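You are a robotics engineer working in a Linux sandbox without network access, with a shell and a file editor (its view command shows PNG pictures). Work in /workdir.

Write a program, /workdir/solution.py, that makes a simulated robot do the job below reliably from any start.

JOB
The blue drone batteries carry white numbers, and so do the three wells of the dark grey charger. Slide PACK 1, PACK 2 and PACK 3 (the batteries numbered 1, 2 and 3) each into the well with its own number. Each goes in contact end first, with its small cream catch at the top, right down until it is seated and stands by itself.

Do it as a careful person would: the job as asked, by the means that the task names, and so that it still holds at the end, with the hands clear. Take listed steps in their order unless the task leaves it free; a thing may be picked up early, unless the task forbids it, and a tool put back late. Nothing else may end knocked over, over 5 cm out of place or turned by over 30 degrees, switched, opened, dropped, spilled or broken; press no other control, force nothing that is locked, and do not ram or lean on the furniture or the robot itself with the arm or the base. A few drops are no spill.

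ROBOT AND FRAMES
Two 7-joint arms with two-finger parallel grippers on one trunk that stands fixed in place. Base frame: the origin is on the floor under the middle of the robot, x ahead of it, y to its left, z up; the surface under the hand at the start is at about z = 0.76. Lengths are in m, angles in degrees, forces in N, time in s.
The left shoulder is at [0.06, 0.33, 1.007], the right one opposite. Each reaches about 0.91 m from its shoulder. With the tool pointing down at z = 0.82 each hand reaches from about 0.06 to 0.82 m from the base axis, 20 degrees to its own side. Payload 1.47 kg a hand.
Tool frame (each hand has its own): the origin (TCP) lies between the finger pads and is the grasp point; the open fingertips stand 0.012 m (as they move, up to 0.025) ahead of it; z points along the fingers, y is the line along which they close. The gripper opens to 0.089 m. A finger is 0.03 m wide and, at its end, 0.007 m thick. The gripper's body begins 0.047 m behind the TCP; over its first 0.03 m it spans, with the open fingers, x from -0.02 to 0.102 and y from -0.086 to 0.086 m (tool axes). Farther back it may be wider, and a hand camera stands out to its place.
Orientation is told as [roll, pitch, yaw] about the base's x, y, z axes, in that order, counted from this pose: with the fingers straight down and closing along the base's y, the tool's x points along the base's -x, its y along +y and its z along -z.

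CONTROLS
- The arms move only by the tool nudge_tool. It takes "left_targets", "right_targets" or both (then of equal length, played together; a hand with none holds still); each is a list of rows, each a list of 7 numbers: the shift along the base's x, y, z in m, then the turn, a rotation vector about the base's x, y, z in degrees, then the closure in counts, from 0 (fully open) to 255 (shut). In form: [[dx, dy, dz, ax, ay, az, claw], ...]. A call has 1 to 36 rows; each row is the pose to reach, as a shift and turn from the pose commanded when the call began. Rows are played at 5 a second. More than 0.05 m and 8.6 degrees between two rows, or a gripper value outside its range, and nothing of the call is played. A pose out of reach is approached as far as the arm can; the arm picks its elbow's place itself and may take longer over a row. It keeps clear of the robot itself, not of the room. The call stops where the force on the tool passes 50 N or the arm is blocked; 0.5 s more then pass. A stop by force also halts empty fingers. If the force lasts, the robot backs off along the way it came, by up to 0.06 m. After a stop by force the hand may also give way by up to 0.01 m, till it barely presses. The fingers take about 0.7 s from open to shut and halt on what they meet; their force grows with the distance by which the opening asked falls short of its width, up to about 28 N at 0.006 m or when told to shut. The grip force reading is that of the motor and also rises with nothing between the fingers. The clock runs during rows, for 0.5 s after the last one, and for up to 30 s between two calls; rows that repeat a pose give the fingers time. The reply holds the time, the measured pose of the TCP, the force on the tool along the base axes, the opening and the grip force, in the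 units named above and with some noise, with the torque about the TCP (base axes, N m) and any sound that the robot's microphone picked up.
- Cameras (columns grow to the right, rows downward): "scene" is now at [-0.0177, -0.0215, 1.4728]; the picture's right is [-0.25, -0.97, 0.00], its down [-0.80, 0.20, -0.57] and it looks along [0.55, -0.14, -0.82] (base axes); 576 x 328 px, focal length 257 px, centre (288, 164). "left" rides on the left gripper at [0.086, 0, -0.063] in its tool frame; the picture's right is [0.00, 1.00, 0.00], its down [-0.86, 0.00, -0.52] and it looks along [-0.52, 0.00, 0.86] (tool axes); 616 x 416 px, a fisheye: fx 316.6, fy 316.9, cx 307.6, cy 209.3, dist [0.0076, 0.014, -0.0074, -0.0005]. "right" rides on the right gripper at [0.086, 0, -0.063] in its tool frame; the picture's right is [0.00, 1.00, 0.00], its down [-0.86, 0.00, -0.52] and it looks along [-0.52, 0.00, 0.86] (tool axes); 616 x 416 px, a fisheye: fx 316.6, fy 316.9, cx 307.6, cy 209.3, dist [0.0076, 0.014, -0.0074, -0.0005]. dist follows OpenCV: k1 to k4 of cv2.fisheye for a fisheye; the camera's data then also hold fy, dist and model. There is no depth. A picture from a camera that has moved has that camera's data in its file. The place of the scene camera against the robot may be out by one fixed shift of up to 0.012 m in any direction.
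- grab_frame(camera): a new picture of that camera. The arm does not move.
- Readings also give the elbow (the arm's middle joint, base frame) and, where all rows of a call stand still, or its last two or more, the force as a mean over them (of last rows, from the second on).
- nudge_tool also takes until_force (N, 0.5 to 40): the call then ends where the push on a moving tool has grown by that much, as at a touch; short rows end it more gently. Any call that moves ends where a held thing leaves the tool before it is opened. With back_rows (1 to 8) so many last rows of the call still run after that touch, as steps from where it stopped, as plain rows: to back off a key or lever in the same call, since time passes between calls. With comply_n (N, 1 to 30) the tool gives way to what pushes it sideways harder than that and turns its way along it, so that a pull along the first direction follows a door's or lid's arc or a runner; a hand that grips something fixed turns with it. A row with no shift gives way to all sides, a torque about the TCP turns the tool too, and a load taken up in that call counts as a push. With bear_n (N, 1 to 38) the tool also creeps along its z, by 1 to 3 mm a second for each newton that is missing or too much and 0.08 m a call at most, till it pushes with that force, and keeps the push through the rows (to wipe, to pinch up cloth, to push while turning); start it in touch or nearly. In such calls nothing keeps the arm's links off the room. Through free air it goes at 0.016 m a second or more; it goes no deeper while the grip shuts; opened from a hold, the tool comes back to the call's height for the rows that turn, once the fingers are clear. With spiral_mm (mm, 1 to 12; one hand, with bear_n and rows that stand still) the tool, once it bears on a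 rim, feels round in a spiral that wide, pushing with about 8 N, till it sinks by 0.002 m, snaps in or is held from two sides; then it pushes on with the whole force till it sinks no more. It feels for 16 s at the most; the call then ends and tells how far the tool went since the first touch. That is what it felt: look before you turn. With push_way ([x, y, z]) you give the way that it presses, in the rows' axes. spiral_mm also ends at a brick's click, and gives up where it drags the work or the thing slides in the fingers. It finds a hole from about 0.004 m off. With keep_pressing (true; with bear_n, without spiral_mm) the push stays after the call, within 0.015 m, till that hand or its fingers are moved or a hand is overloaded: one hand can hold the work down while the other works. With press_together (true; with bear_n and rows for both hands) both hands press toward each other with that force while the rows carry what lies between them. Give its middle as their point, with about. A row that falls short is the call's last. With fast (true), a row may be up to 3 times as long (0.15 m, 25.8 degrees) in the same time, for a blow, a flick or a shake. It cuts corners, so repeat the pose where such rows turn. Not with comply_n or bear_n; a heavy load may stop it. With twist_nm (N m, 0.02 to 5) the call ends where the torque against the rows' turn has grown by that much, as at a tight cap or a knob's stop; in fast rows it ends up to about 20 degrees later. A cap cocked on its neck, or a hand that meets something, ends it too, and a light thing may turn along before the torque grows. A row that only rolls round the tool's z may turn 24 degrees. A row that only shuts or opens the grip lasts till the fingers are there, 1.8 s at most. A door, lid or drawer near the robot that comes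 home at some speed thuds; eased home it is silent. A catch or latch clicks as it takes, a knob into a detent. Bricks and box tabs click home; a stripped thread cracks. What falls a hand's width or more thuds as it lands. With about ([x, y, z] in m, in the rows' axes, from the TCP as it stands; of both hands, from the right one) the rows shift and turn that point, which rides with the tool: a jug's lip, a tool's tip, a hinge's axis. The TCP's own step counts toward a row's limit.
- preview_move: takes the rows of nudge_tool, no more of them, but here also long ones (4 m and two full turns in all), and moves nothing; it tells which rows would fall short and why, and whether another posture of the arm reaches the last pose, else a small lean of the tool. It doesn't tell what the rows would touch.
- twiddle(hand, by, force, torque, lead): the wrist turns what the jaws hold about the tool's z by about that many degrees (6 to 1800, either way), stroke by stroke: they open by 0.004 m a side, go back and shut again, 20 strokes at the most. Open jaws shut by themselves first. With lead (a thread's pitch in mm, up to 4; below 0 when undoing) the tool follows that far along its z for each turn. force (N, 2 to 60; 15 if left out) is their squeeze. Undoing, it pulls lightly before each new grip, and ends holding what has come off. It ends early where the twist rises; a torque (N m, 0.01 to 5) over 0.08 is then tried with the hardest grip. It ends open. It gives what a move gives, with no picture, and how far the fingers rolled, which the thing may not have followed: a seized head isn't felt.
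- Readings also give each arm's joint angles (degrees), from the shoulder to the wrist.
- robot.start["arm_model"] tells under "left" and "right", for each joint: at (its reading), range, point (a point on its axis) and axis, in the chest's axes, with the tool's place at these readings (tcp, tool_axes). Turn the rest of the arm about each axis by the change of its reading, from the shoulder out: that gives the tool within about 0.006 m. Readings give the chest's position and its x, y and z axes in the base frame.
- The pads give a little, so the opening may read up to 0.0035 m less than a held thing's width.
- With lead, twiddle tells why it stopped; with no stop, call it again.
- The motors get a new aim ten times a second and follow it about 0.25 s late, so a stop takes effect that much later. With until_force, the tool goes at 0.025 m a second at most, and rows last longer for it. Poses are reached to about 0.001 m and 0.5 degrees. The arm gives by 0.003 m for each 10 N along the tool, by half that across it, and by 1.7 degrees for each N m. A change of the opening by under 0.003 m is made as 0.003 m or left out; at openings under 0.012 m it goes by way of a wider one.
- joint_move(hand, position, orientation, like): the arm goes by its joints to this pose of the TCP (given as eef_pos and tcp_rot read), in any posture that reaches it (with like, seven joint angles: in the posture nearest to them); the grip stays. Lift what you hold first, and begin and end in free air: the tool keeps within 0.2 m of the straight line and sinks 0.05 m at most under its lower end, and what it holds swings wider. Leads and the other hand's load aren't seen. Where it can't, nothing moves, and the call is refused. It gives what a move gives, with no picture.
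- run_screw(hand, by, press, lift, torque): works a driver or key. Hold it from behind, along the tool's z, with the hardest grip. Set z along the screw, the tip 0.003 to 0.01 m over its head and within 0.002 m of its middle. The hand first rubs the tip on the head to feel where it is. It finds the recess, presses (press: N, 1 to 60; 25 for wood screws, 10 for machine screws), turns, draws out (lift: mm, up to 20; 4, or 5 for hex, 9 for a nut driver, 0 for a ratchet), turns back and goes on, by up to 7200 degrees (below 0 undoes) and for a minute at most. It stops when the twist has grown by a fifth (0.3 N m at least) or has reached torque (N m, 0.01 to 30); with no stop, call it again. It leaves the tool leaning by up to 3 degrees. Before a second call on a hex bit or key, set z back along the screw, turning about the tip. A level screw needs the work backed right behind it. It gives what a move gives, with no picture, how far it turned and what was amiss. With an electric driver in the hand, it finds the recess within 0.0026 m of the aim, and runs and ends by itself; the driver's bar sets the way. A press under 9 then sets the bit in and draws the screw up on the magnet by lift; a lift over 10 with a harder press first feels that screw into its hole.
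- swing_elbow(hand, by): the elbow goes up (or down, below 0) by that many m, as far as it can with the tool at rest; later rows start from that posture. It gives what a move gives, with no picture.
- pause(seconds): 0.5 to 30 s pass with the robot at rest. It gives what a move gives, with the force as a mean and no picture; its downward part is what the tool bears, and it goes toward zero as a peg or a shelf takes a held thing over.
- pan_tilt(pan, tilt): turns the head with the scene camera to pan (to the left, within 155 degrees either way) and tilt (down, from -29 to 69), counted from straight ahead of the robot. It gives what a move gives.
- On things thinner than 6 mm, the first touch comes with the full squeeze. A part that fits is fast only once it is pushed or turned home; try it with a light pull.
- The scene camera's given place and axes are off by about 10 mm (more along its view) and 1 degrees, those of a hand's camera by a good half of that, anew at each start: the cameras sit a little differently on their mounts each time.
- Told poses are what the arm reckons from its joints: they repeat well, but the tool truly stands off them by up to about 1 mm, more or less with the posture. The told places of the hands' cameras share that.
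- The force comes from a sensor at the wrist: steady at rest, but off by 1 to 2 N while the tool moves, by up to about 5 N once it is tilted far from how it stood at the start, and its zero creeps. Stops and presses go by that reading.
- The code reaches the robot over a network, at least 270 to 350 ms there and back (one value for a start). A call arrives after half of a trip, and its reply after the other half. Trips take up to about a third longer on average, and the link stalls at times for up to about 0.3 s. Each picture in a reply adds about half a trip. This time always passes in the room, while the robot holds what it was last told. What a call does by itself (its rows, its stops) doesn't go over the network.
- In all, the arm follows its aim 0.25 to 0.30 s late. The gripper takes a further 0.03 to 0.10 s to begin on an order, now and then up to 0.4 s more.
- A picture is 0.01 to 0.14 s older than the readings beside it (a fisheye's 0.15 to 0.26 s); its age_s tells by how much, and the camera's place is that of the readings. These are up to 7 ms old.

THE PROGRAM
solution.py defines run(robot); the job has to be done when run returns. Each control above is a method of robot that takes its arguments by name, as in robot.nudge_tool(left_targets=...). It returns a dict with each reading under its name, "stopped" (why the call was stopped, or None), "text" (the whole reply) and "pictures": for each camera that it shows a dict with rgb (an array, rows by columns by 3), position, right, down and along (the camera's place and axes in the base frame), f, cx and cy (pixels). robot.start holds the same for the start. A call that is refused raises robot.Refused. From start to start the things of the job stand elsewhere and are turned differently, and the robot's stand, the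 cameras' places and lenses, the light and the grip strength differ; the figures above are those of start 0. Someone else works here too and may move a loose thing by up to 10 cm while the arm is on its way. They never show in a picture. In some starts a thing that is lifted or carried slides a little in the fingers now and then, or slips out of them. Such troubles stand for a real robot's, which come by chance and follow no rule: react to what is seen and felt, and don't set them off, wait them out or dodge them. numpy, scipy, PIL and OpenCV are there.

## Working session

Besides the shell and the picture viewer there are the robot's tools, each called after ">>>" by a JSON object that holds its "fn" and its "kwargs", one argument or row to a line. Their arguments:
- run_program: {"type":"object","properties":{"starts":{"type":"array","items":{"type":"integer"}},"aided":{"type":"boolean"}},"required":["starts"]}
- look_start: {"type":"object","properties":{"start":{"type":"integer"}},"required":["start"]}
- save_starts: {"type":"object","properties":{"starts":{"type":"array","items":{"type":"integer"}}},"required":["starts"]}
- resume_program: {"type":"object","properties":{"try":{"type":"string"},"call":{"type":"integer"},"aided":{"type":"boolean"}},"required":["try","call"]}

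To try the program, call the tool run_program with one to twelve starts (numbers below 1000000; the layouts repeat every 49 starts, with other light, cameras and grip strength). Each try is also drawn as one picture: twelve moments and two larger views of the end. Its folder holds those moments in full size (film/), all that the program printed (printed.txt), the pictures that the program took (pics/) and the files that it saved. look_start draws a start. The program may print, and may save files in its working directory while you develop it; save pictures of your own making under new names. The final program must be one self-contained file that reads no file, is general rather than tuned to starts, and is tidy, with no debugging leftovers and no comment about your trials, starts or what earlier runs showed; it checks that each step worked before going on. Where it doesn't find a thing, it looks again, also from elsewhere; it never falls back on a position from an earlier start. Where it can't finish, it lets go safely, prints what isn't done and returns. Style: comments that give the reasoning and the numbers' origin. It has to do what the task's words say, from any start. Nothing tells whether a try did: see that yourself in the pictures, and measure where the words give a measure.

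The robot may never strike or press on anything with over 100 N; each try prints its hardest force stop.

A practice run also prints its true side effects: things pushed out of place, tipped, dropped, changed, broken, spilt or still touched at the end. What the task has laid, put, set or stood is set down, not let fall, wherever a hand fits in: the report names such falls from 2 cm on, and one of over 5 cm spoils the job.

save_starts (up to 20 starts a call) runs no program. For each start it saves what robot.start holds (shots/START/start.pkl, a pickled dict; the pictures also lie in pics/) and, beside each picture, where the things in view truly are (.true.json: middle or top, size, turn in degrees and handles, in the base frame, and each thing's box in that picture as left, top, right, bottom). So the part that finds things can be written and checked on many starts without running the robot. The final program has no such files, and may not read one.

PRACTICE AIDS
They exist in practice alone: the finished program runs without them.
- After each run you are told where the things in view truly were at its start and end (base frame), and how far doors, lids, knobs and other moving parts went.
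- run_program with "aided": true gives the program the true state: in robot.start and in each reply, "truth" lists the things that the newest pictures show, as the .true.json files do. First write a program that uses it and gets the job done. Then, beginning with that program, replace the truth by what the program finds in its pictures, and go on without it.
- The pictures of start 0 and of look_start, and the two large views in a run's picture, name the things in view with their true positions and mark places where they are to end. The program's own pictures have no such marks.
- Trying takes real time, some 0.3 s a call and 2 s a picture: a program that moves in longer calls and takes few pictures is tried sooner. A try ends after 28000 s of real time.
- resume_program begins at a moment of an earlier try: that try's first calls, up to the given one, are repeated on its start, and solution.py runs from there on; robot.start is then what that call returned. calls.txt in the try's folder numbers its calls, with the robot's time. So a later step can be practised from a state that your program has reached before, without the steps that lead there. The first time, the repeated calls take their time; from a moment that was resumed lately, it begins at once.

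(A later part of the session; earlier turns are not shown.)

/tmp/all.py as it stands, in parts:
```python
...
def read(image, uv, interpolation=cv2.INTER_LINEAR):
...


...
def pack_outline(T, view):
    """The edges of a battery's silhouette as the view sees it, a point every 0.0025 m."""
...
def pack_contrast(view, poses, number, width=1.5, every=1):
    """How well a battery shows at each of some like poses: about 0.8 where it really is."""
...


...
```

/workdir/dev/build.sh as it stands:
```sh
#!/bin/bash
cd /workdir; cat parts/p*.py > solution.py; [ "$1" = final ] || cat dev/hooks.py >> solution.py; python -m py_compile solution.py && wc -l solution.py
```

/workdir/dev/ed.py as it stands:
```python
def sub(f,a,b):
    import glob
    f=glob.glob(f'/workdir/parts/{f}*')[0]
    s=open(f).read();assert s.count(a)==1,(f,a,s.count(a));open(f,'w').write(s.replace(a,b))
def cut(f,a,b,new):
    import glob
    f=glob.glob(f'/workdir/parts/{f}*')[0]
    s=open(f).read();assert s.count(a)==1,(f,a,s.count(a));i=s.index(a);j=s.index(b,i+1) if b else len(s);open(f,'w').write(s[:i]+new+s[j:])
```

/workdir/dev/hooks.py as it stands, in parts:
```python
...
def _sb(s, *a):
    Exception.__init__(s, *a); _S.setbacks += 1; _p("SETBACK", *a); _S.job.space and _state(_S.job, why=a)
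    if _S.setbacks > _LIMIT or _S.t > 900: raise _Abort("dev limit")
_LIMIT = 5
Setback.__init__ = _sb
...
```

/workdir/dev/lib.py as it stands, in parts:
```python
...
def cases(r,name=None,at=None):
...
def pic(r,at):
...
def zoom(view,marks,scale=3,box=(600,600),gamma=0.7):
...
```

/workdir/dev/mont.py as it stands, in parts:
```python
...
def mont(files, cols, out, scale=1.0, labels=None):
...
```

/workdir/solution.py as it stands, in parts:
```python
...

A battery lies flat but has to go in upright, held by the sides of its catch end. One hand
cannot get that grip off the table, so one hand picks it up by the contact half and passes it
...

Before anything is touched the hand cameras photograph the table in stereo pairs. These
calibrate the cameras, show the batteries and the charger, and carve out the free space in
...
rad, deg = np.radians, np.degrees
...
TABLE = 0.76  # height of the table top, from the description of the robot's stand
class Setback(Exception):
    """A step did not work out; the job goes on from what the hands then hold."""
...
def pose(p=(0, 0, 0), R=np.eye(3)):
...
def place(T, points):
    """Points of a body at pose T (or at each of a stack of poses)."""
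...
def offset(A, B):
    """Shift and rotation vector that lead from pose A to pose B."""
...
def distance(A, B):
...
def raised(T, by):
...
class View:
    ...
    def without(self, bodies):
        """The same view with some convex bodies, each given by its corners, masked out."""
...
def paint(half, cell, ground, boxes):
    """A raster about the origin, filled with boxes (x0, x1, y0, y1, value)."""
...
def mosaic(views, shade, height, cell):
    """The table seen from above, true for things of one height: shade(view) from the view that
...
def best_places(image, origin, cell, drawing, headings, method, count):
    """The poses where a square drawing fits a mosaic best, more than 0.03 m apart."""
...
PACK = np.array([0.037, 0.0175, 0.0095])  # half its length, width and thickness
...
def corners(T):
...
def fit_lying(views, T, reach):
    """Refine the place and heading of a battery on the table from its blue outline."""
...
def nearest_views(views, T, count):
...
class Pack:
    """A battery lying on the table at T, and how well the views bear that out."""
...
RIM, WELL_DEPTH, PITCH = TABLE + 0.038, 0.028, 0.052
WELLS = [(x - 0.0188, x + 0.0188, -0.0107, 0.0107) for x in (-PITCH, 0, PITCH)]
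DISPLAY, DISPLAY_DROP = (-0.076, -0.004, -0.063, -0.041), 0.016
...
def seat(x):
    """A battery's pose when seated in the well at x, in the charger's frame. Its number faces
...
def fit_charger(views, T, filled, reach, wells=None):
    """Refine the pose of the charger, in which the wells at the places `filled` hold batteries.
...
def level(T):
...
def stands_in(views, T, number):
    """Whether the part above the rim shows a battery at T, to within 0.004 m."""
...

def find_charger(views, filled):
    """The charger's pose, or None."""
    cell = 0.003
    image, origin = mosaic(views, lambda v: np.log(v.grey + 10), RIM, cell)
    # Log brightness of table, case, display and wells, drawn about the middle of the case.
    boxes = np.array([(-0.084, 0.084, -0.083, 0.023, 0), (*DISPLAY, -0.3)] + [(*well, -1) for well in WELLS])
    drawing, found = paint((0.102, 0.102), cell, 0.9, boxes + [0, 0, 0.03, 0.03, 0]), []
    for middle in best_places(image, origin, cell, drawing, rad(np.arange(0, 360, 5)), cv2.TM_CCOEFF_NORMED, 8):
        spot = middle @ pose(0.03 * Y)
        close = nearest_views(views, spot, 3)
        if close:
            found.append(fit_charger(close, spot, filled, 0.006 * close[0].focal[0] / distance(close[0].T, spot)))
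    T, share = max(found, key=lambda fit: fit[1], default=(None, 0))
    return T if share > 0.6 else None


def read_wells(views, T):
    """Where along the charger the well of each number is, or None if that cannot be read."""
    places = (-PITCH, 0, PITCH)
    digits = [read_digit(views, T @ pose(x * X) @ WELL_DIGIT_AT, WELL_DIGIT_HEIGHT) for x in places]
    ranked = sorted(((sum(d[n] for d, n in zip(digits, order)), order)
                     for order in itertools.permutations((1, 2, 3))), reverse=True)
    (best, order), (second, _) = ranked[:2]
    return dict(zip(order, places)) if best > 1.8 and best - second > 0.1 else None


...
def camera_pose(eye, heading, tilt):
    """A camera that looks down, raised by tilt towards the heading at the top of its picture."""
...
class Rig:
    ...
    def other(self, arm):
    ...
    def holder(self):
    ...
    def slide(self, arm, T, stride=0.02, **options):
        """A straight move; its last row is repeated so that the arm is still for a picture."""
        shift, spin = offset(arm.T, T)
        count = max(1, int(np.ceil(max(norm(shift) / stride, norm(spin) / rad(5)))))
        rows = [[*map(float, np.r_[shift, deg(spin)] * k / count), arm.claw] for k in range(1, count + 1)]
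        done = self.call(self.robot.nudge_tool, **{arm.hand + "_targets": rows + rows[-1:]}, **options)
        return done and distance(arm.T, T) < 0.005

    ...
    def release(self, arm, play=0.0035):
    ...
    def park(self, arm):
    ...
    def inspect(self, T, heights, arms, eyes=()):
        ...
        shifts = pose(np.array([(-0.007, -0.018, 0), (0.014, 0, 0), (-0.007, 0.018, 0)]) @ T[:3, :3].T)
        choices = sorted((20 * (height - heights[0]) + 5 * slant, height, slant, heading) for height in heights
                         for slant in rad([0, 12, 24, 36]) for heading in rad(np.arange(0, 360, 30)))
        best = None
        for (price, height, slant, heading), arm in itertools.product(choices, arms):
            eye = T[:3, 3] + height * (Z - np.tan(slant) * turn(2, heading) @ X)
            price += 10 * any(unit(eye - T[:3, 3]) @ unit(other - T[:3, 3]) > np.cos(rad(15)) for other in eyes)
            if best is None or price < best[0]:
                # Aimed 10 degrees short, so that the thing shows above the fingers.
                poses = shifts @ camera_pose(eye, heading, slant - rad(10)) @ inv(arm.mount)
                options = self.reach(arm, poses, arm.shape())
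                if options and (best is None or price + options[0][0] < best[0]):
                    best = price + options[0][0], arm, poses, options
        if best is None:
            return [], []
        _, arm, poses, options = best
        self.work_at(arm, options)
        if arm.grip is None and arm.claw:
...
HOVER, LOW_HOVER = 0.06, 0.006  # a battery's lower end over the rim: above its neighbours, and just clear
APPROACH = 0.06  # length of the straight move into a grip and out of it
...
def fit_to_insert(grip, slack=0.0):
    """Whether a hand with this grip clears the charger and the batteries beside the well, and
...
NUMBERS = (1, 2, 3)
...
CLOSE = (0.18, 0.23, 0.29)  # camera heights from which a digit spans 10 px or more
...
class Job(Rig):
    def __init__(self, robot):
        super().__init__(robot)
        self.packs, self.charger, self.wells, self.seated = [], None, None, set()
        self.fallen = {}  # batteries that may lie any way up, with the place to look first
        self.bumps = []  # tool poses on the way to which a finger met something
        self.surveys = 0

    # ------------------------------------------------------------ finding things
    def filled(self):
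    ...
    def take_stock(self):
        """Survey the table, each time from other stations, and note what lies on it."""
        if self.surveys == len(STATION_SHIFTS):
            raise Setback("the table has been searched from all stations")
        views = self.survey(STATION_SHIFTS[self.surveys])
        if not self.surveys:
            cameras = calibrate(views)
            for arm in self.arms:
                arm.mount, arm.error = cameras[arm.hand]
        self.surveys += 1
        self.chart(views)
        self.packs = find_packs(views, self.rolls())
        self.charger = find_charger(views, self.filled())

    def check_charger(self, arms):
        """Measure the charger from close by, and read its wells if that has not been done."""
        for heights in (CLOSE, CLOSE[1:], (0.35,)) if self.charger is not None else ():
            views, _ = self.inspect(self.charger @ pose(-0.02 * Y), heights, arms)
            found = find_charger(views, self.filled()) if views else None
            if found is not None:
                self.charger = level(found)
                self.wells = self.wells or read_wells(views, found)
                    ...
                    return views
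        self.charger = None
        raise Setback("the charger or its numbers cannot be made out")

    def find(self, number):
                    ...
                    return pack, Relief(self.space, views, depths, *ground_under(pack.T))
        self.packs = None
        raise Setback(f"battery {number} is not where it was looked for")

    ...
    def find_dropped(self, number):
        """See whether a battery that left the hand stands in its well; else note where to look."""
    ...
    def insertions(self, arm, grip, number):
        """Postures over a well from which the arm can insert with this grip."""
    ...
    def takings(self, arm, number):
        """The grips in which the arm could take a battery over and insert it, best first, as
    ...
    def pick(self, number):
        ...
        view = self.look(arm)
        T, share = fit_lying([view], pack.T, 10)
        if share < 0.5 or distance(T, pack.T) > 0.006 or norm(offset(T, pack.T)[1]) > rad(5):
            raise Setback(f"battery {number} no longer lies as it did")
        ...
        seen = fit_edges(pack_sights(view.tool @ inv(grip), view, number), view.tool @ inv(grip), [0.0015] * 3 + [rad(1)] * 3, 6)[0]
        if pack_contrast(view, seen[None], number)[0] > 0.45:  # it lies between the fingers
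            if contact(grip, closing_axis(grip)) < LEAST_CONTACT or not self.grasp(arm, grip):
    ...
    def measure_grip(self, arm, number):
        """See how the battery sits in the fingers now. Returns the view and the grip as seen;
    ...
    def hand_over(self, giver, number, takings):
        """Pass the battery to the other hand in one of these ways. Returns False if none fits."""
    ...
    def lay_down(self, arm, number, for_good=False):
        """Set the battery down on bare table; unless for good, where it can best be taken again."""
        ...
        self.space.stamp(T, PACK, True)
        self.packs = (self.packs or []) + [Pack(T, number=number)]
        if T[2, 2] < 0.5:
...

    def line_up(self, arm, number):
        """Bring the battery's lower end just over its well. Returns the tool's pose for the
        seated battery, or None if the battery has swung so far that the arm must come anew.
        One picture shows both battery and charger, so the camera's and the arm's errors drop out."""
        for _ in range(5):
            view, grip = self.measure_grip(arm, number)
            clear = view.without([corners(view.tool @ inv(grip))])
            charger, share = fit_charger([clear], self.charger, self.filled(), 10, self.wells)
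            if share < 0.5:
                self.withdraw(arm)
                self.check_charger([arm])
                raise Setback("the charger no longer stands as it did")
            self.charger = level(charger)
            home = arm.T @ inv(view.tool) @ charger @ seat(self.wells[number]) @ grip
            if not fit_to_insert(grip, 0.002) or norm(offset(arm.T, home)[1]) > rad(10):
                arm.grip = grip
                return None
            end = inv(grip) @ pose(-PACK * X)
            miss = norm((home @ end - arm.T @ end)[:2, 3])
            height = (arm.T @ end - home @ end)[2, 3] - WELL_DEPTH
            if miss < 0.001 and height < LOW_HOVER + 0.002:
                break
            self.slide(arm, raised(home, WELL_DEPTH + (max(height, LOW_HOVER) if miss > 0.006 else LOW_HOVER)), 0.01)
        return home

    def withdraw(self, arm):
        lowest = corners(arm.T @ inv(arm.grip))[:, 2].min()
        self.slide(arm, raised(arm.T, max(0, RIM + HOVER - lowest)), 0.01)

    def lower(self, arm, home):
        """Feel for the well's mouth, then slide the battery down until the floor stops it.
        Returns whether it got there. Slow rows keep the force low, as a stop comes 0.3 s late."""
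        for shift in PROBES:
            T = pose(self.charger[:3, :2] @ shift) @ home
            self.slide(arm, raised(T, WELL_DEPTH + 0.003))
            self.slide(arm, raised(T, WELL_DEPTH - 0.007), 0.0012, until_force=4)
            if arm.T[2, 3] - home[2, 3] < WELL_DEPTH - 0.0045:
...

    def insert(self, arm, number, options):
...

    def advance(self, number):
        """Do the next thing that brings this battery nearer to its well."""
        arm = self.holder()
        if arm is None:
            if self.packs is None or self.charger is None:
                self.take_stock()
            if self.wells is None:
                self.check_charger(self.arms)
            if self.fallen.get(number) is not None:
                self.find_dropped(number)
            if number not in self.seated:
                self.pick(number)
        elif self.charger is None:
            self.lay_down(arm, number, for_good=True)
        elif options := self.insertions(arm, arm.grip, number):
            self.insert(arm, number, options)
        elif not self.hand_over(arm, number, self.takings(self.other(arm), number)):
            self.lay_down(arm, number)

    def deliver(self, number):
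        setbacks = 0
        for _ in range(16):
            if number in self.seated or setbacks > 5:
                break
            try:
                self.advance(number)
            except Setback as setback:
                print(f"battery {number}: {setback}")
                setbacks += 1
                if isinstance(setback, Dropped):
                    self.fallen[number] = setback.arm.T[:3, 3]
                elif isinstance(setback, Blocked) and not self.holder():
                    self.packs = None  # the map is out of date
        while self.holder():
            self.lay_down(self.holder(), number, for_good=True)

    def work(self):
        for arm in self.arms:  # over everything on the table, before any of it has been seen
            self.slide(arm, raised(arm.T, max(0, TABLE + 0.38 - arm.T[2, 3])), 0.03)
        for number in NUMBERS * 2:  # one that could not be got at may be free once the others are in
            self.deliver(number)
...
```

View /workdir/v/a.png

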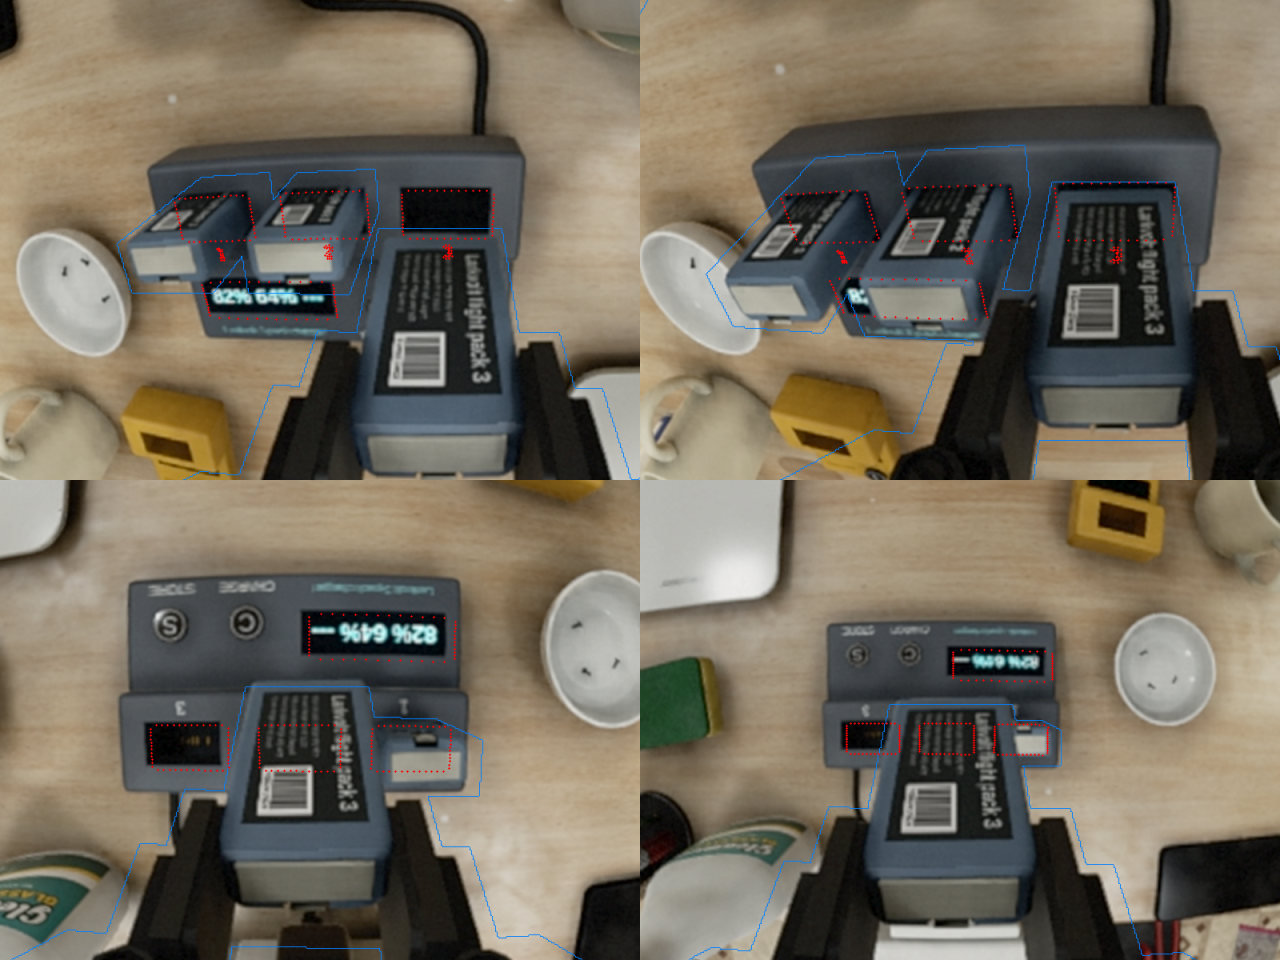

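```bash
cd /workdir; awk '{n=substr($0,2,3)+0; if(n>=205&&n<=222)print}' runs/015_start39/dev.txt | cut -c1-200; cat parts/p6*; grep -n "pregrasp\|between" runs/01[345]_start*/dev.txt | awk '{ if ($0 ~ /pregrasp 0\.[0-6]/ || $0 ~ /between (0\.[0-5]|-)/) print}' | cut -c1-150
```

```text
[205  362] insert 2 left p[19.2  0.  22.8] z[-0.13 -0.   -0.99] x[ 0.99 -0.   -0.13] 3.7
[207  364] REFUSED joint_move it found no way there; nothing moved
[211  372]   held left SLID 0.41 0.67 [([-3.3, -0. , -4.9]), ([1.3, 1.5, 0.1])]
[211  372]   chfit 0.99 [-1.   3.  -0.1] 0.5
[213  375]   held left  0.68 0.68 [([ 0.,  0., -0.]), ([ 0.2,  0. , -0. ])]
[213  375]   chfit 0.84 [0.3 0.  0.2] -0.1
[216  384]   stop: nudge_tool row 14 (left hand): the force on the tool changed by as much as  [[0.3, -0.5, 0.2], [0.9, 0.5, 0.2]]
[217  386]   lowered True [ 0.2 -0.   0.4] F [0.0, -0.6, 0.1]
[220  390]   stands 2 True 0.69 [-0.3  0.6 -1.2]

# ---------------------------------------------------------------- arms

# Links and joint ranges as robot.start["arm_model"] gives them; the two arms mirror each other.
UPPER, FORE, WRIST = np.array([(0.0525, 0, 0.293), (-0.0775, 0, 0.3425), (-0.076, 0, 0.2468)])
CHAIN = [(2, 0 * Z), (1, 0 * Z), (2, 0 * Z), (1, UPPER), (2, FORE), (1, 0 * Z), (2, WRIST)]  # axis, link before it
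LOW, HIGH = rad([[-175, -116, -175, -3, -175, -95, -175], [175, 118, 175, 181, 175, 178, 175]])
LEVER = np.array([0.7, 0.7, 0.5, 0.5, 0.3, 0.3, 0.15])  # how far a radian of each joint swings the hand
DOWN = np.diag([-1.0, 1, -1])  # the tool's axes at roll, pitch and yaw of zero
# Spheres that cover the left arm: joint, centre in that joint's frame, radius.
LINKS = np.array([
    (1, 0, 0, 0, .075), (2, 0, 0, .093, .06), (2, 0, 0, .183, .06), (2, .0525, 0, .293, .06),
    (2, .0525, .06, .293, .055), (3, 0, .105, 0, .055), (3, -.04, .105, .045, .05),
    (3, -.0775, .1, .085, .05), (3, -.0775, .05, .09, .05), (3, -.0775, 0, .09, .05),
    (3, -.0775, 0, .16, .045), (3, -.0775, 0, .22, .045), (4, 0, .035, -.11, .045),
    (4, 0, .06, -.055, .04), (4, 0, .055, 0, .048), (4, 0, 0, 0, .05),
    (5, -.076, 0, 0, .05), (5, -.076, 0, .06, .045)])
UPPER_ARM, FOREARM, FROM_WRIST = slice(0, 4), slice(9, 14), slice(14, None)
# The gripper's body in the tool frame: palm, housing, flange and its knobs, box, camera, stalk.
BODY = np.array([
    (0, -.033, -.069, .022), (0, 0, -.069, .022), (0, .033, -.069, .022), (0, -.02, -.11, .037),
    (0, .02, -.11, .037), (0, 0, -.15, .04), (0, -.04, -.165, .02), (0, .04, -.165, .02),
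    (-.036, 0, -.1, .025), (.087, 0, -.074, .024), (.085, 0, -.095, .02), (.055, 0, -.113, .018)])
# The arms' pedestals and the head's mast.
TRUNK = np.r_[grid([0.06], [-0.33, 0.33], [0.8, 0.9], [0.07]), grid([-0.06], [0], np.arange(0.8, 1.55, 0.1), [0.09])]
WIDEST = 0.089  # the gripper's opening
CEILING = 1.45  # no part goes above the head camera, where nothing has been looked at


def hand_spheres(opening, fine=False):
    """Spheres that cover the gripper; fine ones follow the fingers to about a millimetre."""
    half, tip = opening / 2, fingertip(opening)
    finger = [[(0, half + 0.016, tip - 0.046, 0.014), (0, half + 0.026, tip - 0.061, 0.016),
               (0, half / 2 + 0.042, tip - 0.085, 0.018)]]
    if fine:
        finger += [grid(np.linspace(-0.0115, 0.0115, 5), [half + 0.0036], [tip - 0.0035], [0.0037]),
                   grid(np.linspace(-0.0105, 0.0105, 4), [half + 0.0045], [tip - 0.011], [0.0047]),
                   grid([-0.009, 0, 0.009], [half + 0.006], [tip - 0.022, tip - 0.033], [0.0062])]
    else:
        finger += [grid([0], [half + 0.004], [tip - 0.008, tip - 0.027], [0.016])]
    finger = np.concatenate(finger)
    return np.r_[BODY, finger, finger * [1, -1, 1, 1]]


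def carry(T, spheres):
    centres = place(T, spheres[:, :3])
    return np.concatenate([centres, np.broadcast_to(spheres[:, 3:], centres.shape[:-1] + (1,))], -1)


def apart(a, b):
    """The least gap between two sets of spheres (or between each pair of a stack of sets)."""
    squares = ((a[..., :3] ** 2).sum(-1)[..., :, None] + (b[..., :3] ** 2).sum(-1)[..., None, :]
               - 2 * a[..., :3] @ np.swapaxes(b[..., :3], -1, -2))
    return (np.sqrt(abs(squares)) - a[..., :, None, 3] - b[..., None, :, 3]).min((-1, -2))


def loaded_hand(grip):
    """Spheres of a hand and its battery. A grip is the tool's pose in the battery's frame."""
    return np.r_[hand_spheres(span(grip)), carry(inv(grip), grid([-0.024, 0, 0.024], [0], [0], [0.02]))]


def closing_axis(grip):
    return abs(grip[:3, 1]).argmax()


def span(grip):
    """The battery's size between the pads."""
    return 2 * PACK[closing_axis(grip)]


def strain(q):
    """What makes a posture bad for exact straight moves: joints within 20 degrees of their
    ends, an elbow that is nearly straight (at 23 degrees) or a wrist that is."""
    near = np.maximum(0, rad(20) - np.minimum(q - LOW, HIGH - q)).sum(-1)
    return 4 * near + 4 * np.maximum(0, rad(55) - q[..., 3]) + 2 * np.maximum(0, rad(15) - abs(q[..., 5]))


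def travel(a, b):
    return norm((a - b) * (LEVER + 0.2), axis=-1)


class Arm:
    def __init__(self, hand):
        self.hand, self.side = hand, 1 if hand == "left" else -1
        self.shoulder = np.array([0.06, 0.33 * self.side, 1.007])
        self.signs = np.array([-self.side if axis == 2 else 1 for axis, _ in CHAIN])
        self.mount, self.error = MOUNT, np.zeros(6)
        self.claw, self.grip, self.parking = 0, None, None

    def take_readings(self, reply):
        self.q, self.opening = rad(reply[self.hand + "_joint angles"]), reply[self.hand + "_width"]
        R = Rotation.from_euler("xyz", reply[self.hand + "_tcp_rot"], degrees=True).as_matrix() @ DOWN
        self.T = pose(reply[self.hand + "_eef_pos"], R)

    def frames(self, q):
        """The pose after each joint, for a posture or a stack of them; the last is the tool's."""
        T, result = pose(self.shoulder), []
        for k, (axis, link) in enumerate(CHAIN):
            T = T @ pose(link, turn(axis, q[..., k] * self.signs[k] + np.pi * (k == 6)))
            result.append(T)
        return np.stack(result, -3)

    def tool(self, q):
        return self.frames(q)[..., 6, :, :]

    def shape(self):
        return hand_spheres(self.opening) if self.grip is None else loaded_hand(self.grip)

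    def spheres(self, q, hand):
        frames = self.frames(q)
        local = np.c_[LINKS[:, 1:4] * [1, self.side, 1], np.ones(len(LINKS))]
        links = np.einsum("...kij,kj->...ki", frames[..., LINKS[:, 0].astype(int), :, :], local)
        links[..., 3] = LINKS[:, 4]
        return np.concatenate([links, carry(frames[..., 6, :, :], hand)], -2)

    def stretch(self, T):
        """Shoulder to the foot of the tool's axis; the arm cannot make it more than 0.72 m."""
        return norm(T[..., :3, 3] - WRIST[2] * T[..., :3, 2] - self.shoulder, axis=-1)

    def postures(self, T):
        """All postures that put the tool at T, with the last joint in steps of 6 degrees. That
        joint fixes the wrist's place, which gives the elbow, then the wrist, then the shoulder."""
        last = rad(np.arange(-168, 169, 6.0))
        R6 = T[:3, :3] @ turn(2, np.pi - last)
        reach = T[:3, 3] - R6 @ WRIST - self.shoulder
        seen = np.einsum("nji,nj->ni", R6, reach)
        found = []
        with np.errstate(invalid="ignore", divide="ignore"):
            elbow = np.arccos(((reach ** 2).sum(1) - UPPER @ UPPER - FORE @ FORE) / (2 * norm(UPPER) * norm(FORE)))
            elbow += np.arctan2(UPPER[0], UPPER[2]) - np.arctan2(FORE[0], FORE[2])
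            bent = turn(1, -elbow) @ UPPER + FORE
            twist = np.arcsin(-seen[:, 1] / bent[:, 0])
            for roll, way in itertools.product((twist, np.pi - twist), (1, -1)):
                pitch = np.arctan2(bent[:, 0] * np.cos(roll), bent[:, 2]) - np.arctan2(seen[:, 0], seen[:, 2])
                R = R6 @ turn(1, -pitch) @ turn(2, -roll) @ turn(1, -elbow)
                found.append(np.c_[np.arctan2(way * R[:, 1, 2], way * R[:, 0, 2]), way * np.arccos(R[:, 2, 2]),
                                   np.arctan2(way * R[:, 2, 1], -way * R[:, 2, 0]), elbow, roll, pitch, last])
            q = (np.concatenate(found) * self.signs + np.pi) % (2 * np.pi) - np.pi
        return q[((q > LOW + rad(5)) & (q < HIGH - rad(5))).all(1)]

    def follow(self, q, T):
        """The postures that a short straight move to T leads to from a stack q, and which of
        them get there (damped least squares)."""
        first = q
        for _ in range(6):
            frames = self.frames(q)
            tool, spin = frames[:, 6], np.stack([frames[:, k, :3, axis] for k, (axis, _) in enumerate(CHAIN)], 1)
            J = np.concatenate([np.cross(spin, tool[:, None, :3, 3] - frames[:, :, :3, 3]), 0.3 * spin], 2)
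            J = J * self.signs[:, None]
            miss = np.c_[T[..., :3, 3] - tool[:, :3, 3], 0.15 * np.cross(tool[:, :3, :3], T[..., :3, :3], axis=-2).sum(-1)]
            q = q + (J @ np.linalg.solve(J.swapaxes(1, 2) @ J + 1e-4 * np.eye(6), miss[..., None]))[..., 0]
        inside = ((q > LOW + rad(4)) & (q < HIGH - rad(4))).all(1)
        return q, inside & (norm(miss, axis=1) < 0.001) & (abs(q - first).max(1) < 0.8) & (q[:, 3] > rad(32))

    def own_gap(self, spheres):
        """How near the arm comes to itself and the trunk."""
        return np.minimum.reduce([apart(spheres[..., FROM_WRIST, :], spheres[..., UPPER_ARM, :]),
                                  apart(spheres[..., len(LINKS):, :], spheres[..., FOREARM, :]),
                                  apart(spheres[..., UPPER_ARM.stop:, :], TRUNK)])

runs/013_start0/dev.txt:70:[196  348]   between 0.0 [-17.   -0.1  24.5]
runs/013_start12/dev.txt:12:[ 62  105]   pregrasp 0.4 [ 1.5 -1.7  0. ] 5.0
runs/013_start4/dev.txt:15:[ 66  107]   between 0.09 [-39.9  -0.2  36.9]
runs/013_start4/dev.txt:23:[ 89  144]   between 0.45 [-25.2  -0.6  23.4]
runs/013_start6/dev.txt:22:[ 87  148]   pregrasp 0.32 [ 0.6  0.6 -0. ] 4.2
runs/013_start6/dev.txt:32:[115  196]   between 0.26 [ 1.4 -6.3 15.6]
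runs/013_start9/dev.txt:53:[156  296]   between 0.01 [-14.1  -0.9  23.6]
runs/014_start11/dev.txt:11:[ 66  109]   pregrasp 0.32 [-1.3  0.2 -0. ] -2.3
runs/014_start8/dev.txt:51:[152  257]   between 0.4 [ 0.3 -9.3 13.2]
runs/015_start14/dev.txt:65:[180  303]   between 0.01 [-9.4 -0.2 35.5]
runs/015_start22/dev.txt:13:[ 70  112]   between -0.04 [-10.8  -0.5  23.9]
runs/015_start23/dev.txt:14:[ 68  111]   between 0.57 [-29.4   0.2  19.1]
runs/015_start6/dev.txt:27:[106  184]   pregrasp 0.49 [ 1.5 -1.3 -0. ] 0.1
runs/015_start6/dev.txt:32:[120  208]   pregrasp 0.49 [ 1.5 -1.5 -0. ] -0.2
runs/015_start6/dev.txt:37:[134  234]   pregrasp 0.52 [ 1.7 -1.5 -0. ] -0.1
runs/015_start6/dev.txt:38:[137  241]   between 0.58 [-1.  -1.1 16.5]
runs/015_start6/dev.txt:47:[165  297]   between -0.0 [-14.6   0.8  21.6]
runs/015_start6/dev.txt:76:[233  421]   between 0.46 [ 0.9 -1.  16.4]
```

```bash
cd /workdir; awk '{n=substr($0,2,3)+0; if(n>=40&&n<=190)print}' runs/015_start39/dev.txt | cut -c1-170 | grep -n "insert\|held\|chfit\|lower\|stop\|SETB" | head -50
```

```text
15:[ 76  133]   held left SLID 0.49 0.77 [([ 0.6, -0.3, -4.3]), ([-0.2,  5.8, -0.3])]
16:[ 81  142]   held right  0.79 0.8 [([-2.8, -0.6,  0.7]), ([-0.2, -0.1,  0.3])]
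17:[ 83  146]   held right  0.59 0.6 [([-0.3,  0.1, -0.4]), ([ 0.4,  0.9, -0.1])]
19:[ 87  155] insert 1 right p[35.   0.   5.2] z[-0.87  0.   -0.5 ] x[-0.5   0.    0.87] 2.5
21:[ 91  165]   held right SLID 0.36 0.63 [([-4.3, -0.3, -3.5]), ([-0.2, -8.5, -0.1])]
22:[ 91  165]   chfit 0.98 [ 1.2 -0.5 -1.7] -0.0
23:[ 93  168]   held right  0.68 0.68 [([-0.2, -0. , -0.4]), ([-0.1,  0.3, -0.1])]
24:[ 93  168]   chfit 0.97 [ 0.4 -0.2 -1.4] 0.0
25:[ 95  170]   held right  0.68 0.68 [([-0.2, -0. , -0.4]), ([-0. ,  0.3, -0.1])]
26:[ 95  170]   chfit 0.97 [-0.2  0.2 -1.9] 0.0
27:[ 97  172]   held right  0.65 0.65 [([-0.2,  0. , -0.4]), ([ 0.1,  0.2, -0.1])]
28:[ 97  172]   chfit 0.97 [-0.1 -0.1 -2. ] -0.0
29:[ 99  173]   held right  0.66 0.66 [([-0.2, -0. , -0.5]), ([ 0.1,  0.1, -0.1])]
30:[ 99  173]   chfit 0.98 [ 0.  -0.1 -2.3] -0.0
31:[114  197]   stop: nudge_tool row 4 (right hand): the force on the tool changed by as much as  [[0.1, 0.0, -0.2], [0.7, 0.0, 1.0]]
32:[118  202]   stop: nudge_tool row 4 (right hand): the force on the tool changed by as much as  [[0.3, -0.1, -0.1], [0.3, -0.3, 1.8]]
33:[129  217]   lowered False [-8.8 -3.1 28.4] F [1.6, -0.2, 7.5]
34:[130  219] SETBACK battery 1 has swung in the fingers, or does not go into its well
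37:[135  225]   held right  0.63 0.66 [([-0.6,  0. , -0.6]), ([ 0. ,  0.4, -0.1])]
39:[139  232]   held left  0.66 0.67 [([ 0.4, -1.3, -0.1]), ([ 0.1,  0. , -0.2])]
40:[141  236]   held left  0.75 0.75 [([ 0.4, -0.2, -0. ]), ([ 0.3, -0.1, -0.1])]
43:[148  252]   stop: joint_move ft hand): the held thing left the tool; the commanded pose is no [[0.2, 0.4, -0.5], [1.2, 0.6, 0.0]]
44:[149  253] SETBACK the battery left the left hand
53:[175  304] insert 1 right p[29.2 -0.  19.3] z[-0.87  0.   -0.5 ] x[-0.5  -0.    0.87] 1.7
54:[178  308]   held right  0.72 0.72 [([-0.7, -0.2, -1.1]), ([-0.1, -0.5, -0. ])]
55:[178  308]   chfit 0.95 [-0.1  0.2 -2.2] -0.0
56:[180  311]   held right  0.69 0.69 [([-0.7, -0.3, -1.5]), ([-0.1, -0.7, -0.1])]
57:[180  311]   chfit 0.92 [-0.   0.1 -1.9] -0.0
58:[183  320]   stop: nudge_tool row 15 (right hand): the force on the tool changed by as much as [[0.2, 0.0, 0.1], [1.6, 0.7, 0.5]]
59:[184  321]   lowered True [0.4 0.4 0.9] F [1.3, 0.5, 0.5]
```

```bash
cd /workdir; cat > /tmp/a.py <<'E'
exec(open('/workdir/dev/lib.py').read())
ims=[]
for r,ats in (('013_start12',(62,)),('013_start6',(87,)),('014_start11',(66,)),('015_start6',(106,))):
  for c in cases(r,'fit_lying',ats):
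    T=c.a[0];v=c.v[0]
    ims.append(zoom(v,[(T,pack_outline(T,v),(0,0,255)),(c.r[0],pack_outline(c.r[0],v),(0,255,0))],4,(640,500)))
    print(r,c.r[1],[round(float(pack_contrast(v,x[None],n)[0]),2) for x in (T,c.r[0]) for n in (1,2,3)])
mont(ims,2,'v/a.png',1)
E
python /tmp/a.py
```

```text
013_start12 0.4027777777777778 [-0.0, 0.01, 0.02, 0.14, 0.13, 0.13]
013_start6 0.3194444444444444 [-0.03, -0.03, -0.03, -0.02, -0.02, -0.02]
014_start11 0.31645569620253167 [-0.04, -0.03, -0.04, -0.02, -0.02, -0.02]
015_start6 0.4935064935064935 [0.47, 0.5, 0.51, 0.6, 0.57, 0.56]
```

View /workdir/v/a.png

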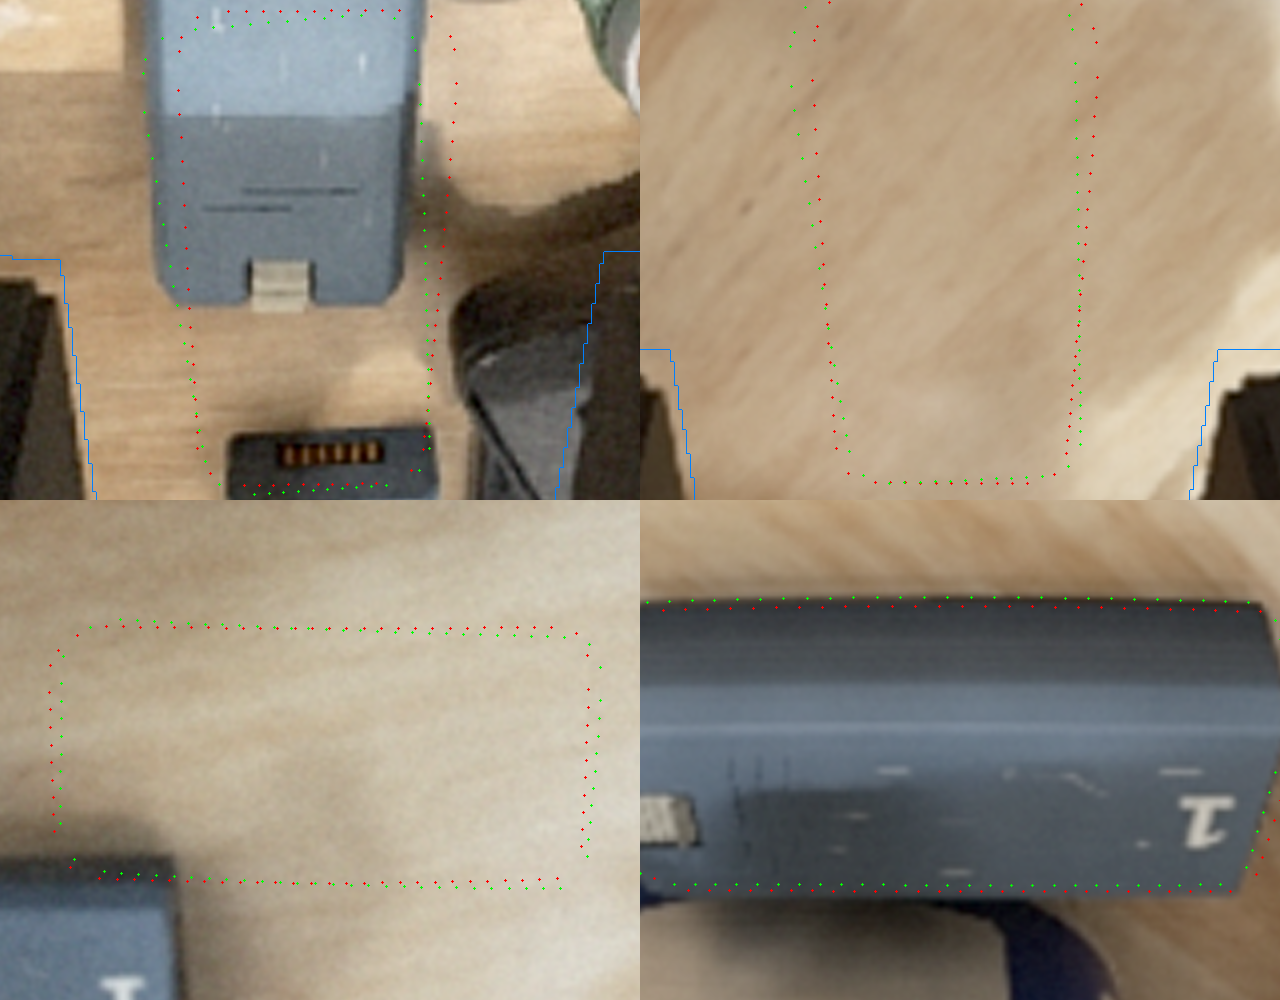

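```bash
cd /workdir; cat > /tmp/a.py <<'E'
exec(open('/workdir/dev/lib.py').read())
import os
out=[]
for d in sorted(glob.glob('runs/01[345]_start*')):
  r=os.path.basename(d)
  if not os.path.exists(d+'/cases.pkl'): continue
  for c in cases(r,'fit_lying'):
    v=c.v[0]
    out.append((round(max(float(pack_contrast(v,c.r[0][None],n)[0]) for n in (1,2,3)),2),round(c.r[1],2),r,c.at))
out.sort();print(len(out));print(*out[:16],sep='\n')
E
python /tmp/a.py; awk '{n=substr($0,2,3)+0; if(n>=87&&n<=150)print}' runs/015_start39/dev.txt | cut -c1-170 | grep -v "held\|chfit"
```

```text
135
(-0.02, np.float64(0.32), '013_start6', 87)
(-0.02, np.float64(0.32), '014_start11', 66)
(0.14, np.float64(0.4), '013_start12', 62)
(0.58, np.float64(0.79), '015_start39', 67)
(0.6, np.float64(0.49), '015_start6', 106)
(0.6, np.float64(0.81), '015_start6', 230)
(0.62, np.float64(0.49), '015_start6', 120)
(0.62, np.float64(0.52), '015_start6', 134)
(0.62, np.float64(0.79), '015_start14', 62)
(0.63, np.float64(0.79), '014_start8', 149)
(0.65, np.float64(0.87), '015_start21', 90)
(0.67, np.float64(0.77), '014_start11', 164)
(0.69, np.float64(0.79), '015_start39', 200)
(0.69, np.float64(0.84), '014_start9', 64)
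(0.7, np.float64(0.86), '013_start9', 63)
(0.7, np.float64(0.9), '013_start11', 65)
[ 87  155] insert 1 right p[35.   0.   5.2] z[-0.87  0.   -0.5 ] x[-0.5   0.    0.87] 2.5
[ 88  158]   rrt right [[0.34, 0.24, 1.09], [0.8, -0.02, 0.93]]
[114  197]   stop: nudge_tool row 4 (right hand): the force on the tool changed by as much as  [[0.1, 0.0, -0.2], [0.7, 0.0, 1.0]]
[118  202]   stop: nudge_tool row 4 (right hand): the force on the tool changed by as much as  [[0.3, -0.1, -0.1], [0.3, -0.3, 1.8]]
[129  217]   lowered False [-8.8 -3.1 28.4] F [1.6, -0.2, 7.5]
[130  219] SETBACK battery 1 has swung in the fingers, or does not go into its well
[130  219] meeting p[-24.    0.   19.9] z[ 0.  0. -1.] x[-1.  0.  0.] (3.3, ([0.35, 0.11, 0.83])) 0.3 s
[131  219] REFUSED joint_move it found no way there; nothing moved
[138  232]   posture off left [-9.  1.  9. -0.  1.  1. -1.] [ 82.  -2. -80. 139.  39.  73. 120.]
[143  241]   grasp left True 0.0351
[145  244] laid down [0.7677 0.2957] 175.8 0.9 s
[149  253] SETBACK the battery left the left hand
```

```bash
cd /workdir; cat > /tmp/a.py <<'E'
exec(open('/workdir/dev/lib.py').read())
ims=[pic(r,at) for r,at in (('013_start6',115),('014_start8',152),('013_start4',89),('015_start6',233))]
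mont(ims,2,'v/a.png',1)
E
python /tmp/a.py
```

```text
(no output)
```

View /workdir/v/a.png

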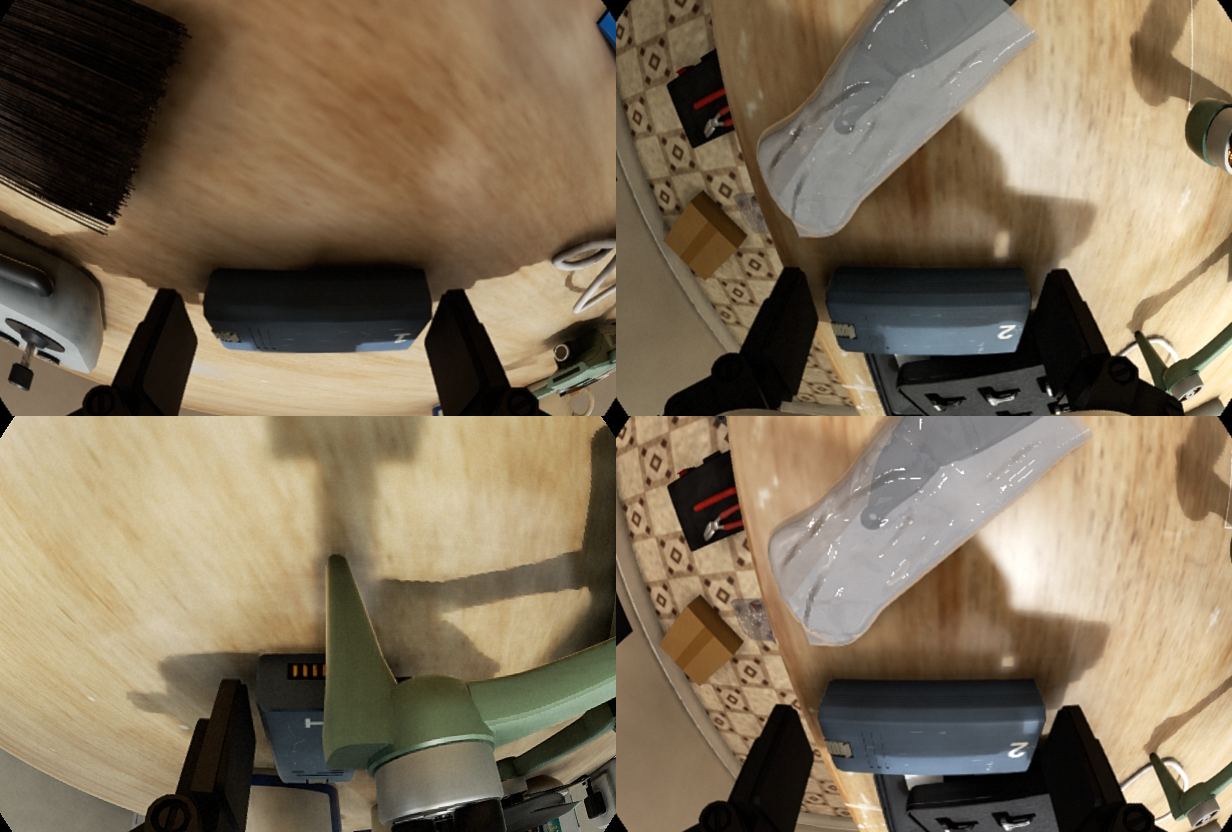

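```bash
cd /workdir; cat > /tmp/e.py <<'E'
exec(open('/workdir/dev/ed.py').read())
# charger: earlier pose as a candidate
cut('p5','def find_charger','def read_wells','''def find_charger(views, filled, earlier):
    """The charger's pose, or None. earlier: where it stood when last seen, if it has been."""
    cell = 0.003
    image, origin = mosaic(views, lambda v: np.log(v.grey + 10), RIM, cell)
    # Log brightness of table, case, display and empty wells, drawn about the middle of the case.
    empty = [(*well, -1) for well in WELLS if not any(well[0] < x < well[1] for x in filled)]
    boxes = np.array([(-0.084, 0.084, -0.083, 0.023, 0), (*DISPLAY, -0.3)] + empty)
    drawing, found = paint((0.102, 0.102), cell, 0.9, boxes + [0, 0, 0.03, 0.03, 0]), []
    middles = best_places(image, origin, cell, drawing, rad(np.arange(0, 360, 5)), cv2.TM_CCOEFF_NORMED, 8)
    for spot in [middle @ pose(0.03 * Y) for middle in middles] + ([] if earlier is None else [earlier]):
        close = nearest_views(views, spot, 3)
        if close:
            found.append(fit_charger(close, spot, filled, 0.006 * close[0].focal[0] / distance(close[0].T, spot)))
    T, share = max(found, key=lambda fit: fit[1], default=(None, 0))
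    return T if share > 0.6 else None


''')
sub('p7','''                # Aimed 10 degrees short, so that the thing shows above the fingers.
                poses = shifts @ camera_pose(eye, heading, slant - rad(10)) @ inv(arm.mount)''','''                # Aimed short, so that the thing shows above the fingers and what they hold.
                poses = shifts @ camera_pose(eye, heading, slant - rad(10 if arm.grip is None else 20)) @ inv(arm.mount)''')
sub('p7','count = max(1, int(np.ceil(max(norm(shift) / stride, norm(spin) / rad(5)))))','count = int(np.clip(np.ceil(max(norm(shift) / stride, norm(spin) / rad(5))), 1, 35))')
sub('p9','''        self.surveys = 0
''','''        self.surveys, self.stale = 0, True  # stale: the table has to be surveyed before the next pick
''')
sub('p9','''        self.charger = find_charger(views, self.filled())

''','''        charger = find_charger(views, self.filled(), self.charger)
        if charger is None:
            raise Setback("the charger is not to be seen")
        self.charger, self.stale = level(charger), False

''')
sub('p9','''        for heights in (CLOSE, CLOSE[1:], (0.35,)) if self.charger is not None else ():''','''        for heights in (CLOSE, CLOSE[1:], (0.35,)):''')
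sub('p9','found = find_charger(views, self.filled()) if views else None','found = find_charger(views, self.filled(), self.charger) if views else None')
sub('p9','''        self.charger = None
        raise Setback("the charger or''','''        self.stale = True
        raise Setback("the charger or''')
sub('p9','''        self.packs = None
        raise Setback(f"battery {number} is not where''','''        self.stale = True
        raise Setback(f"battery {number} is not where''')
sub('p9','''        T, share = fit_lying([view], pack.T, 10)
        if share < 0.5 or distance(T, pack.T) > 0.006 or norm(offset(T, pack.T)[1]) > rad(5):''','''        T = fit_lying([view], pack.T, 10)[0]
        if pack_contrast(view, T[None], number)[0] < 0.3 or distance(T, pack.T) > 0.006 or norm(offset(T, pack.T)[1]) > rad(5):''')
sub('p9','''number)[0] > 0.45:  # it lies between the fingers''','''number)[0] > 0.2:  # it lies between the fingers, in their shade''')
sub('p9','self.packs = (self.packs or []) + [Pack(T, number=number)]','self.packs.append(Pack(T, number=number))')
cut('p9','    def line_up','    def withdraw','''    def line_up(self, arm, number):
        """Bring the battery's lower end just over its well. Returns the tool's pose for the
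        seated battery, or None if the battery has slid so far that the arm must come anew.
        One picture shows both battery and charger, so the camera's and the arm's errors drop out."""
        charger = self.charger
        for _ in range(5):
            view, grip = self.measure_grip(arm, number)
            clear = view.without([corners(view.tool @ inv(grip))])
            found, share = fit_charger([clear], self.charger, self.filled(), 10, self.wells)
            if share > 0.5:
                charger, self.charger = found, level(found)
            # Seated batteries may hide the wells; then they show that the charger has stayed.
            elif not any(stands_in([clear], charger @ seat(self.wells[n]), n) for n in self.seated):
                self.withdraw(arm)
                self.check_charger([arm])
                raise Setback("the charger no longer stands as it did")
            home = arm.T @ inv(view.tool) @ charger @ seat(self.wells[number]) @ grip
            if not fit_to_insert(grip, 0.002) or norm(offset(arm.T, home)[1]) > rad(10):
                break
            end = inv(grip) @ pose(-PACK * X)
            miss = norm((home @ end - arm.T @ end)[:2, 3])
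            height = (arm.T @ end - home @ end)[2, 3] - WELL_DEPTH
            if miss < 0.001 and height < LOW_HOVER + 0.002:
                return home
            if not self.slide(arm, raised(home, WELL_DEPTH + (max(height, LOW_HOVER) if miss > 0.006 else LOW_HOVER)), 0.01):
                break
        else:
            return home  # the last millimetre can be felt for
        arm.grip = grip
        return None

''')
sub('p9','''            self.slide(arm, raised(T, WELL_DEPTH + 0.003))
            self.slide(arm, raised(T, WELL_DEPTH - 0.007)''','''            if not self.slide(arm, raised(T, WELL_DEPTH + 0.003)):
                return False
            self.slide(arm, raised(T, WELL_DEPTH - 0.007)''')
cut('p9','    def advance',None,'''    def advance(self, number):
        """Do the next thing that brings this battery nearer to its well."""
        arm = self.holder()
        if arm is None:
            if self.stale:
                self.take_stock()
            if self.wells is None:
                self.check_charger(self.arms)
            if self.fallen.get(number) is not None:
                self.find_dropped(number)
            if number not in self.seated:
                self.pick(number)
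        elif self.stale:
            self.lay_down(arm, number, for_good=True)
        elif options := self.insertions(arm, arm.grip, number):
            self.insert(arm, number, options)
        elif not self.hand_over(arm, number, self.takings(self.other(arm), number)):
            self.lay_down(arm, number)

    def attempt(self, number, action):
        """Run one step for a battery. Returns whether it worked; if not, notes what follows."""
        try:
            action()
            return True
        except (Setback, self.robot.Refused) as setback:
            print(f"battery {number}: {setback}")
            if isinstance(setback, Dropped):
                self.fallen[number] = setback.arm.T[:3, 3]
            elif isinstance(setback, Blocked) and not self.holder():
                self.stale = True
            return False

    def let_go(self, number):
        """Put down what a hand still holds: on bare table or, failing that, on what is below."""
        for _ in range(4):
            if self.holder():
                self.attempt(number, lambda: self.lay_down(self.holder(), number, for_good=True))
        if arm := self.holder():
            grip, arm.grip, self.stale = arm.grip, None, True
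            self.slide(arm, raised(arm.T, TABLE - corners(arm.T @ inv(grip))[:, 2].min()), 0.004, until_force=3)
            self.release(arm, 0.005)
            self.slide(arm, raised(arm.T, APPROACH))

    def deliver(self, number):
        setbacks = 0
        try:
            for _ in range(16):
                if number not in self.seated and setbacks < 6:
                    setbacks += not self.attempt(number, lambda: self.advance(number))
        finally:
            self.let_go(number)

    def work(self):
        for arm in self.arms:  # over everything on the table, before any of it has been seen
            self.slide(arm, raised(arm.T, max(0, TABLE + 0.38 - arm.T[2, 3])), 0.03)
        for number in NUMBERS * 2:  # one that could not be got at may be free once the others are in
            self.deliver(number)
        for arm in self.arms:
            self.park(arm)


def run(robot):
    job = Job(robot)
    try:
        job.work()
    except Setback as setback:
        print(f"stopped: {setback}")
    missing = [number for number in NUMBERS if number not in job.seated]
    print(f"not done: batteries {missing} are not in their wells" if missing else "all three batteries are seated")
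''')
cut('p1','A battery lies flat','Before anything','''A battery lies flat but has to go in upright, held by the sides of its catch end. Where one
hand can get such a grip off the table and reach the well with it, it does all. Otherwise it
passes the battery to the other hand in the air, or first lays it down at a better place.

''')
E
python /tmp/e.py; sed -i 's/_S.t > 900/_S.t > 1100/; s/^_LIMIT = 5/_LIMIT = 7/' dev/hooks.py; dev/build.sh; python -m pyflakes solution.py 2>/dev/null | head; df -h /workdir | tail -1; du -sh runs
```

```text
2127 solution.py
/dev/vda        252G  3.6G   78G   5% /
1.3G	runs
```

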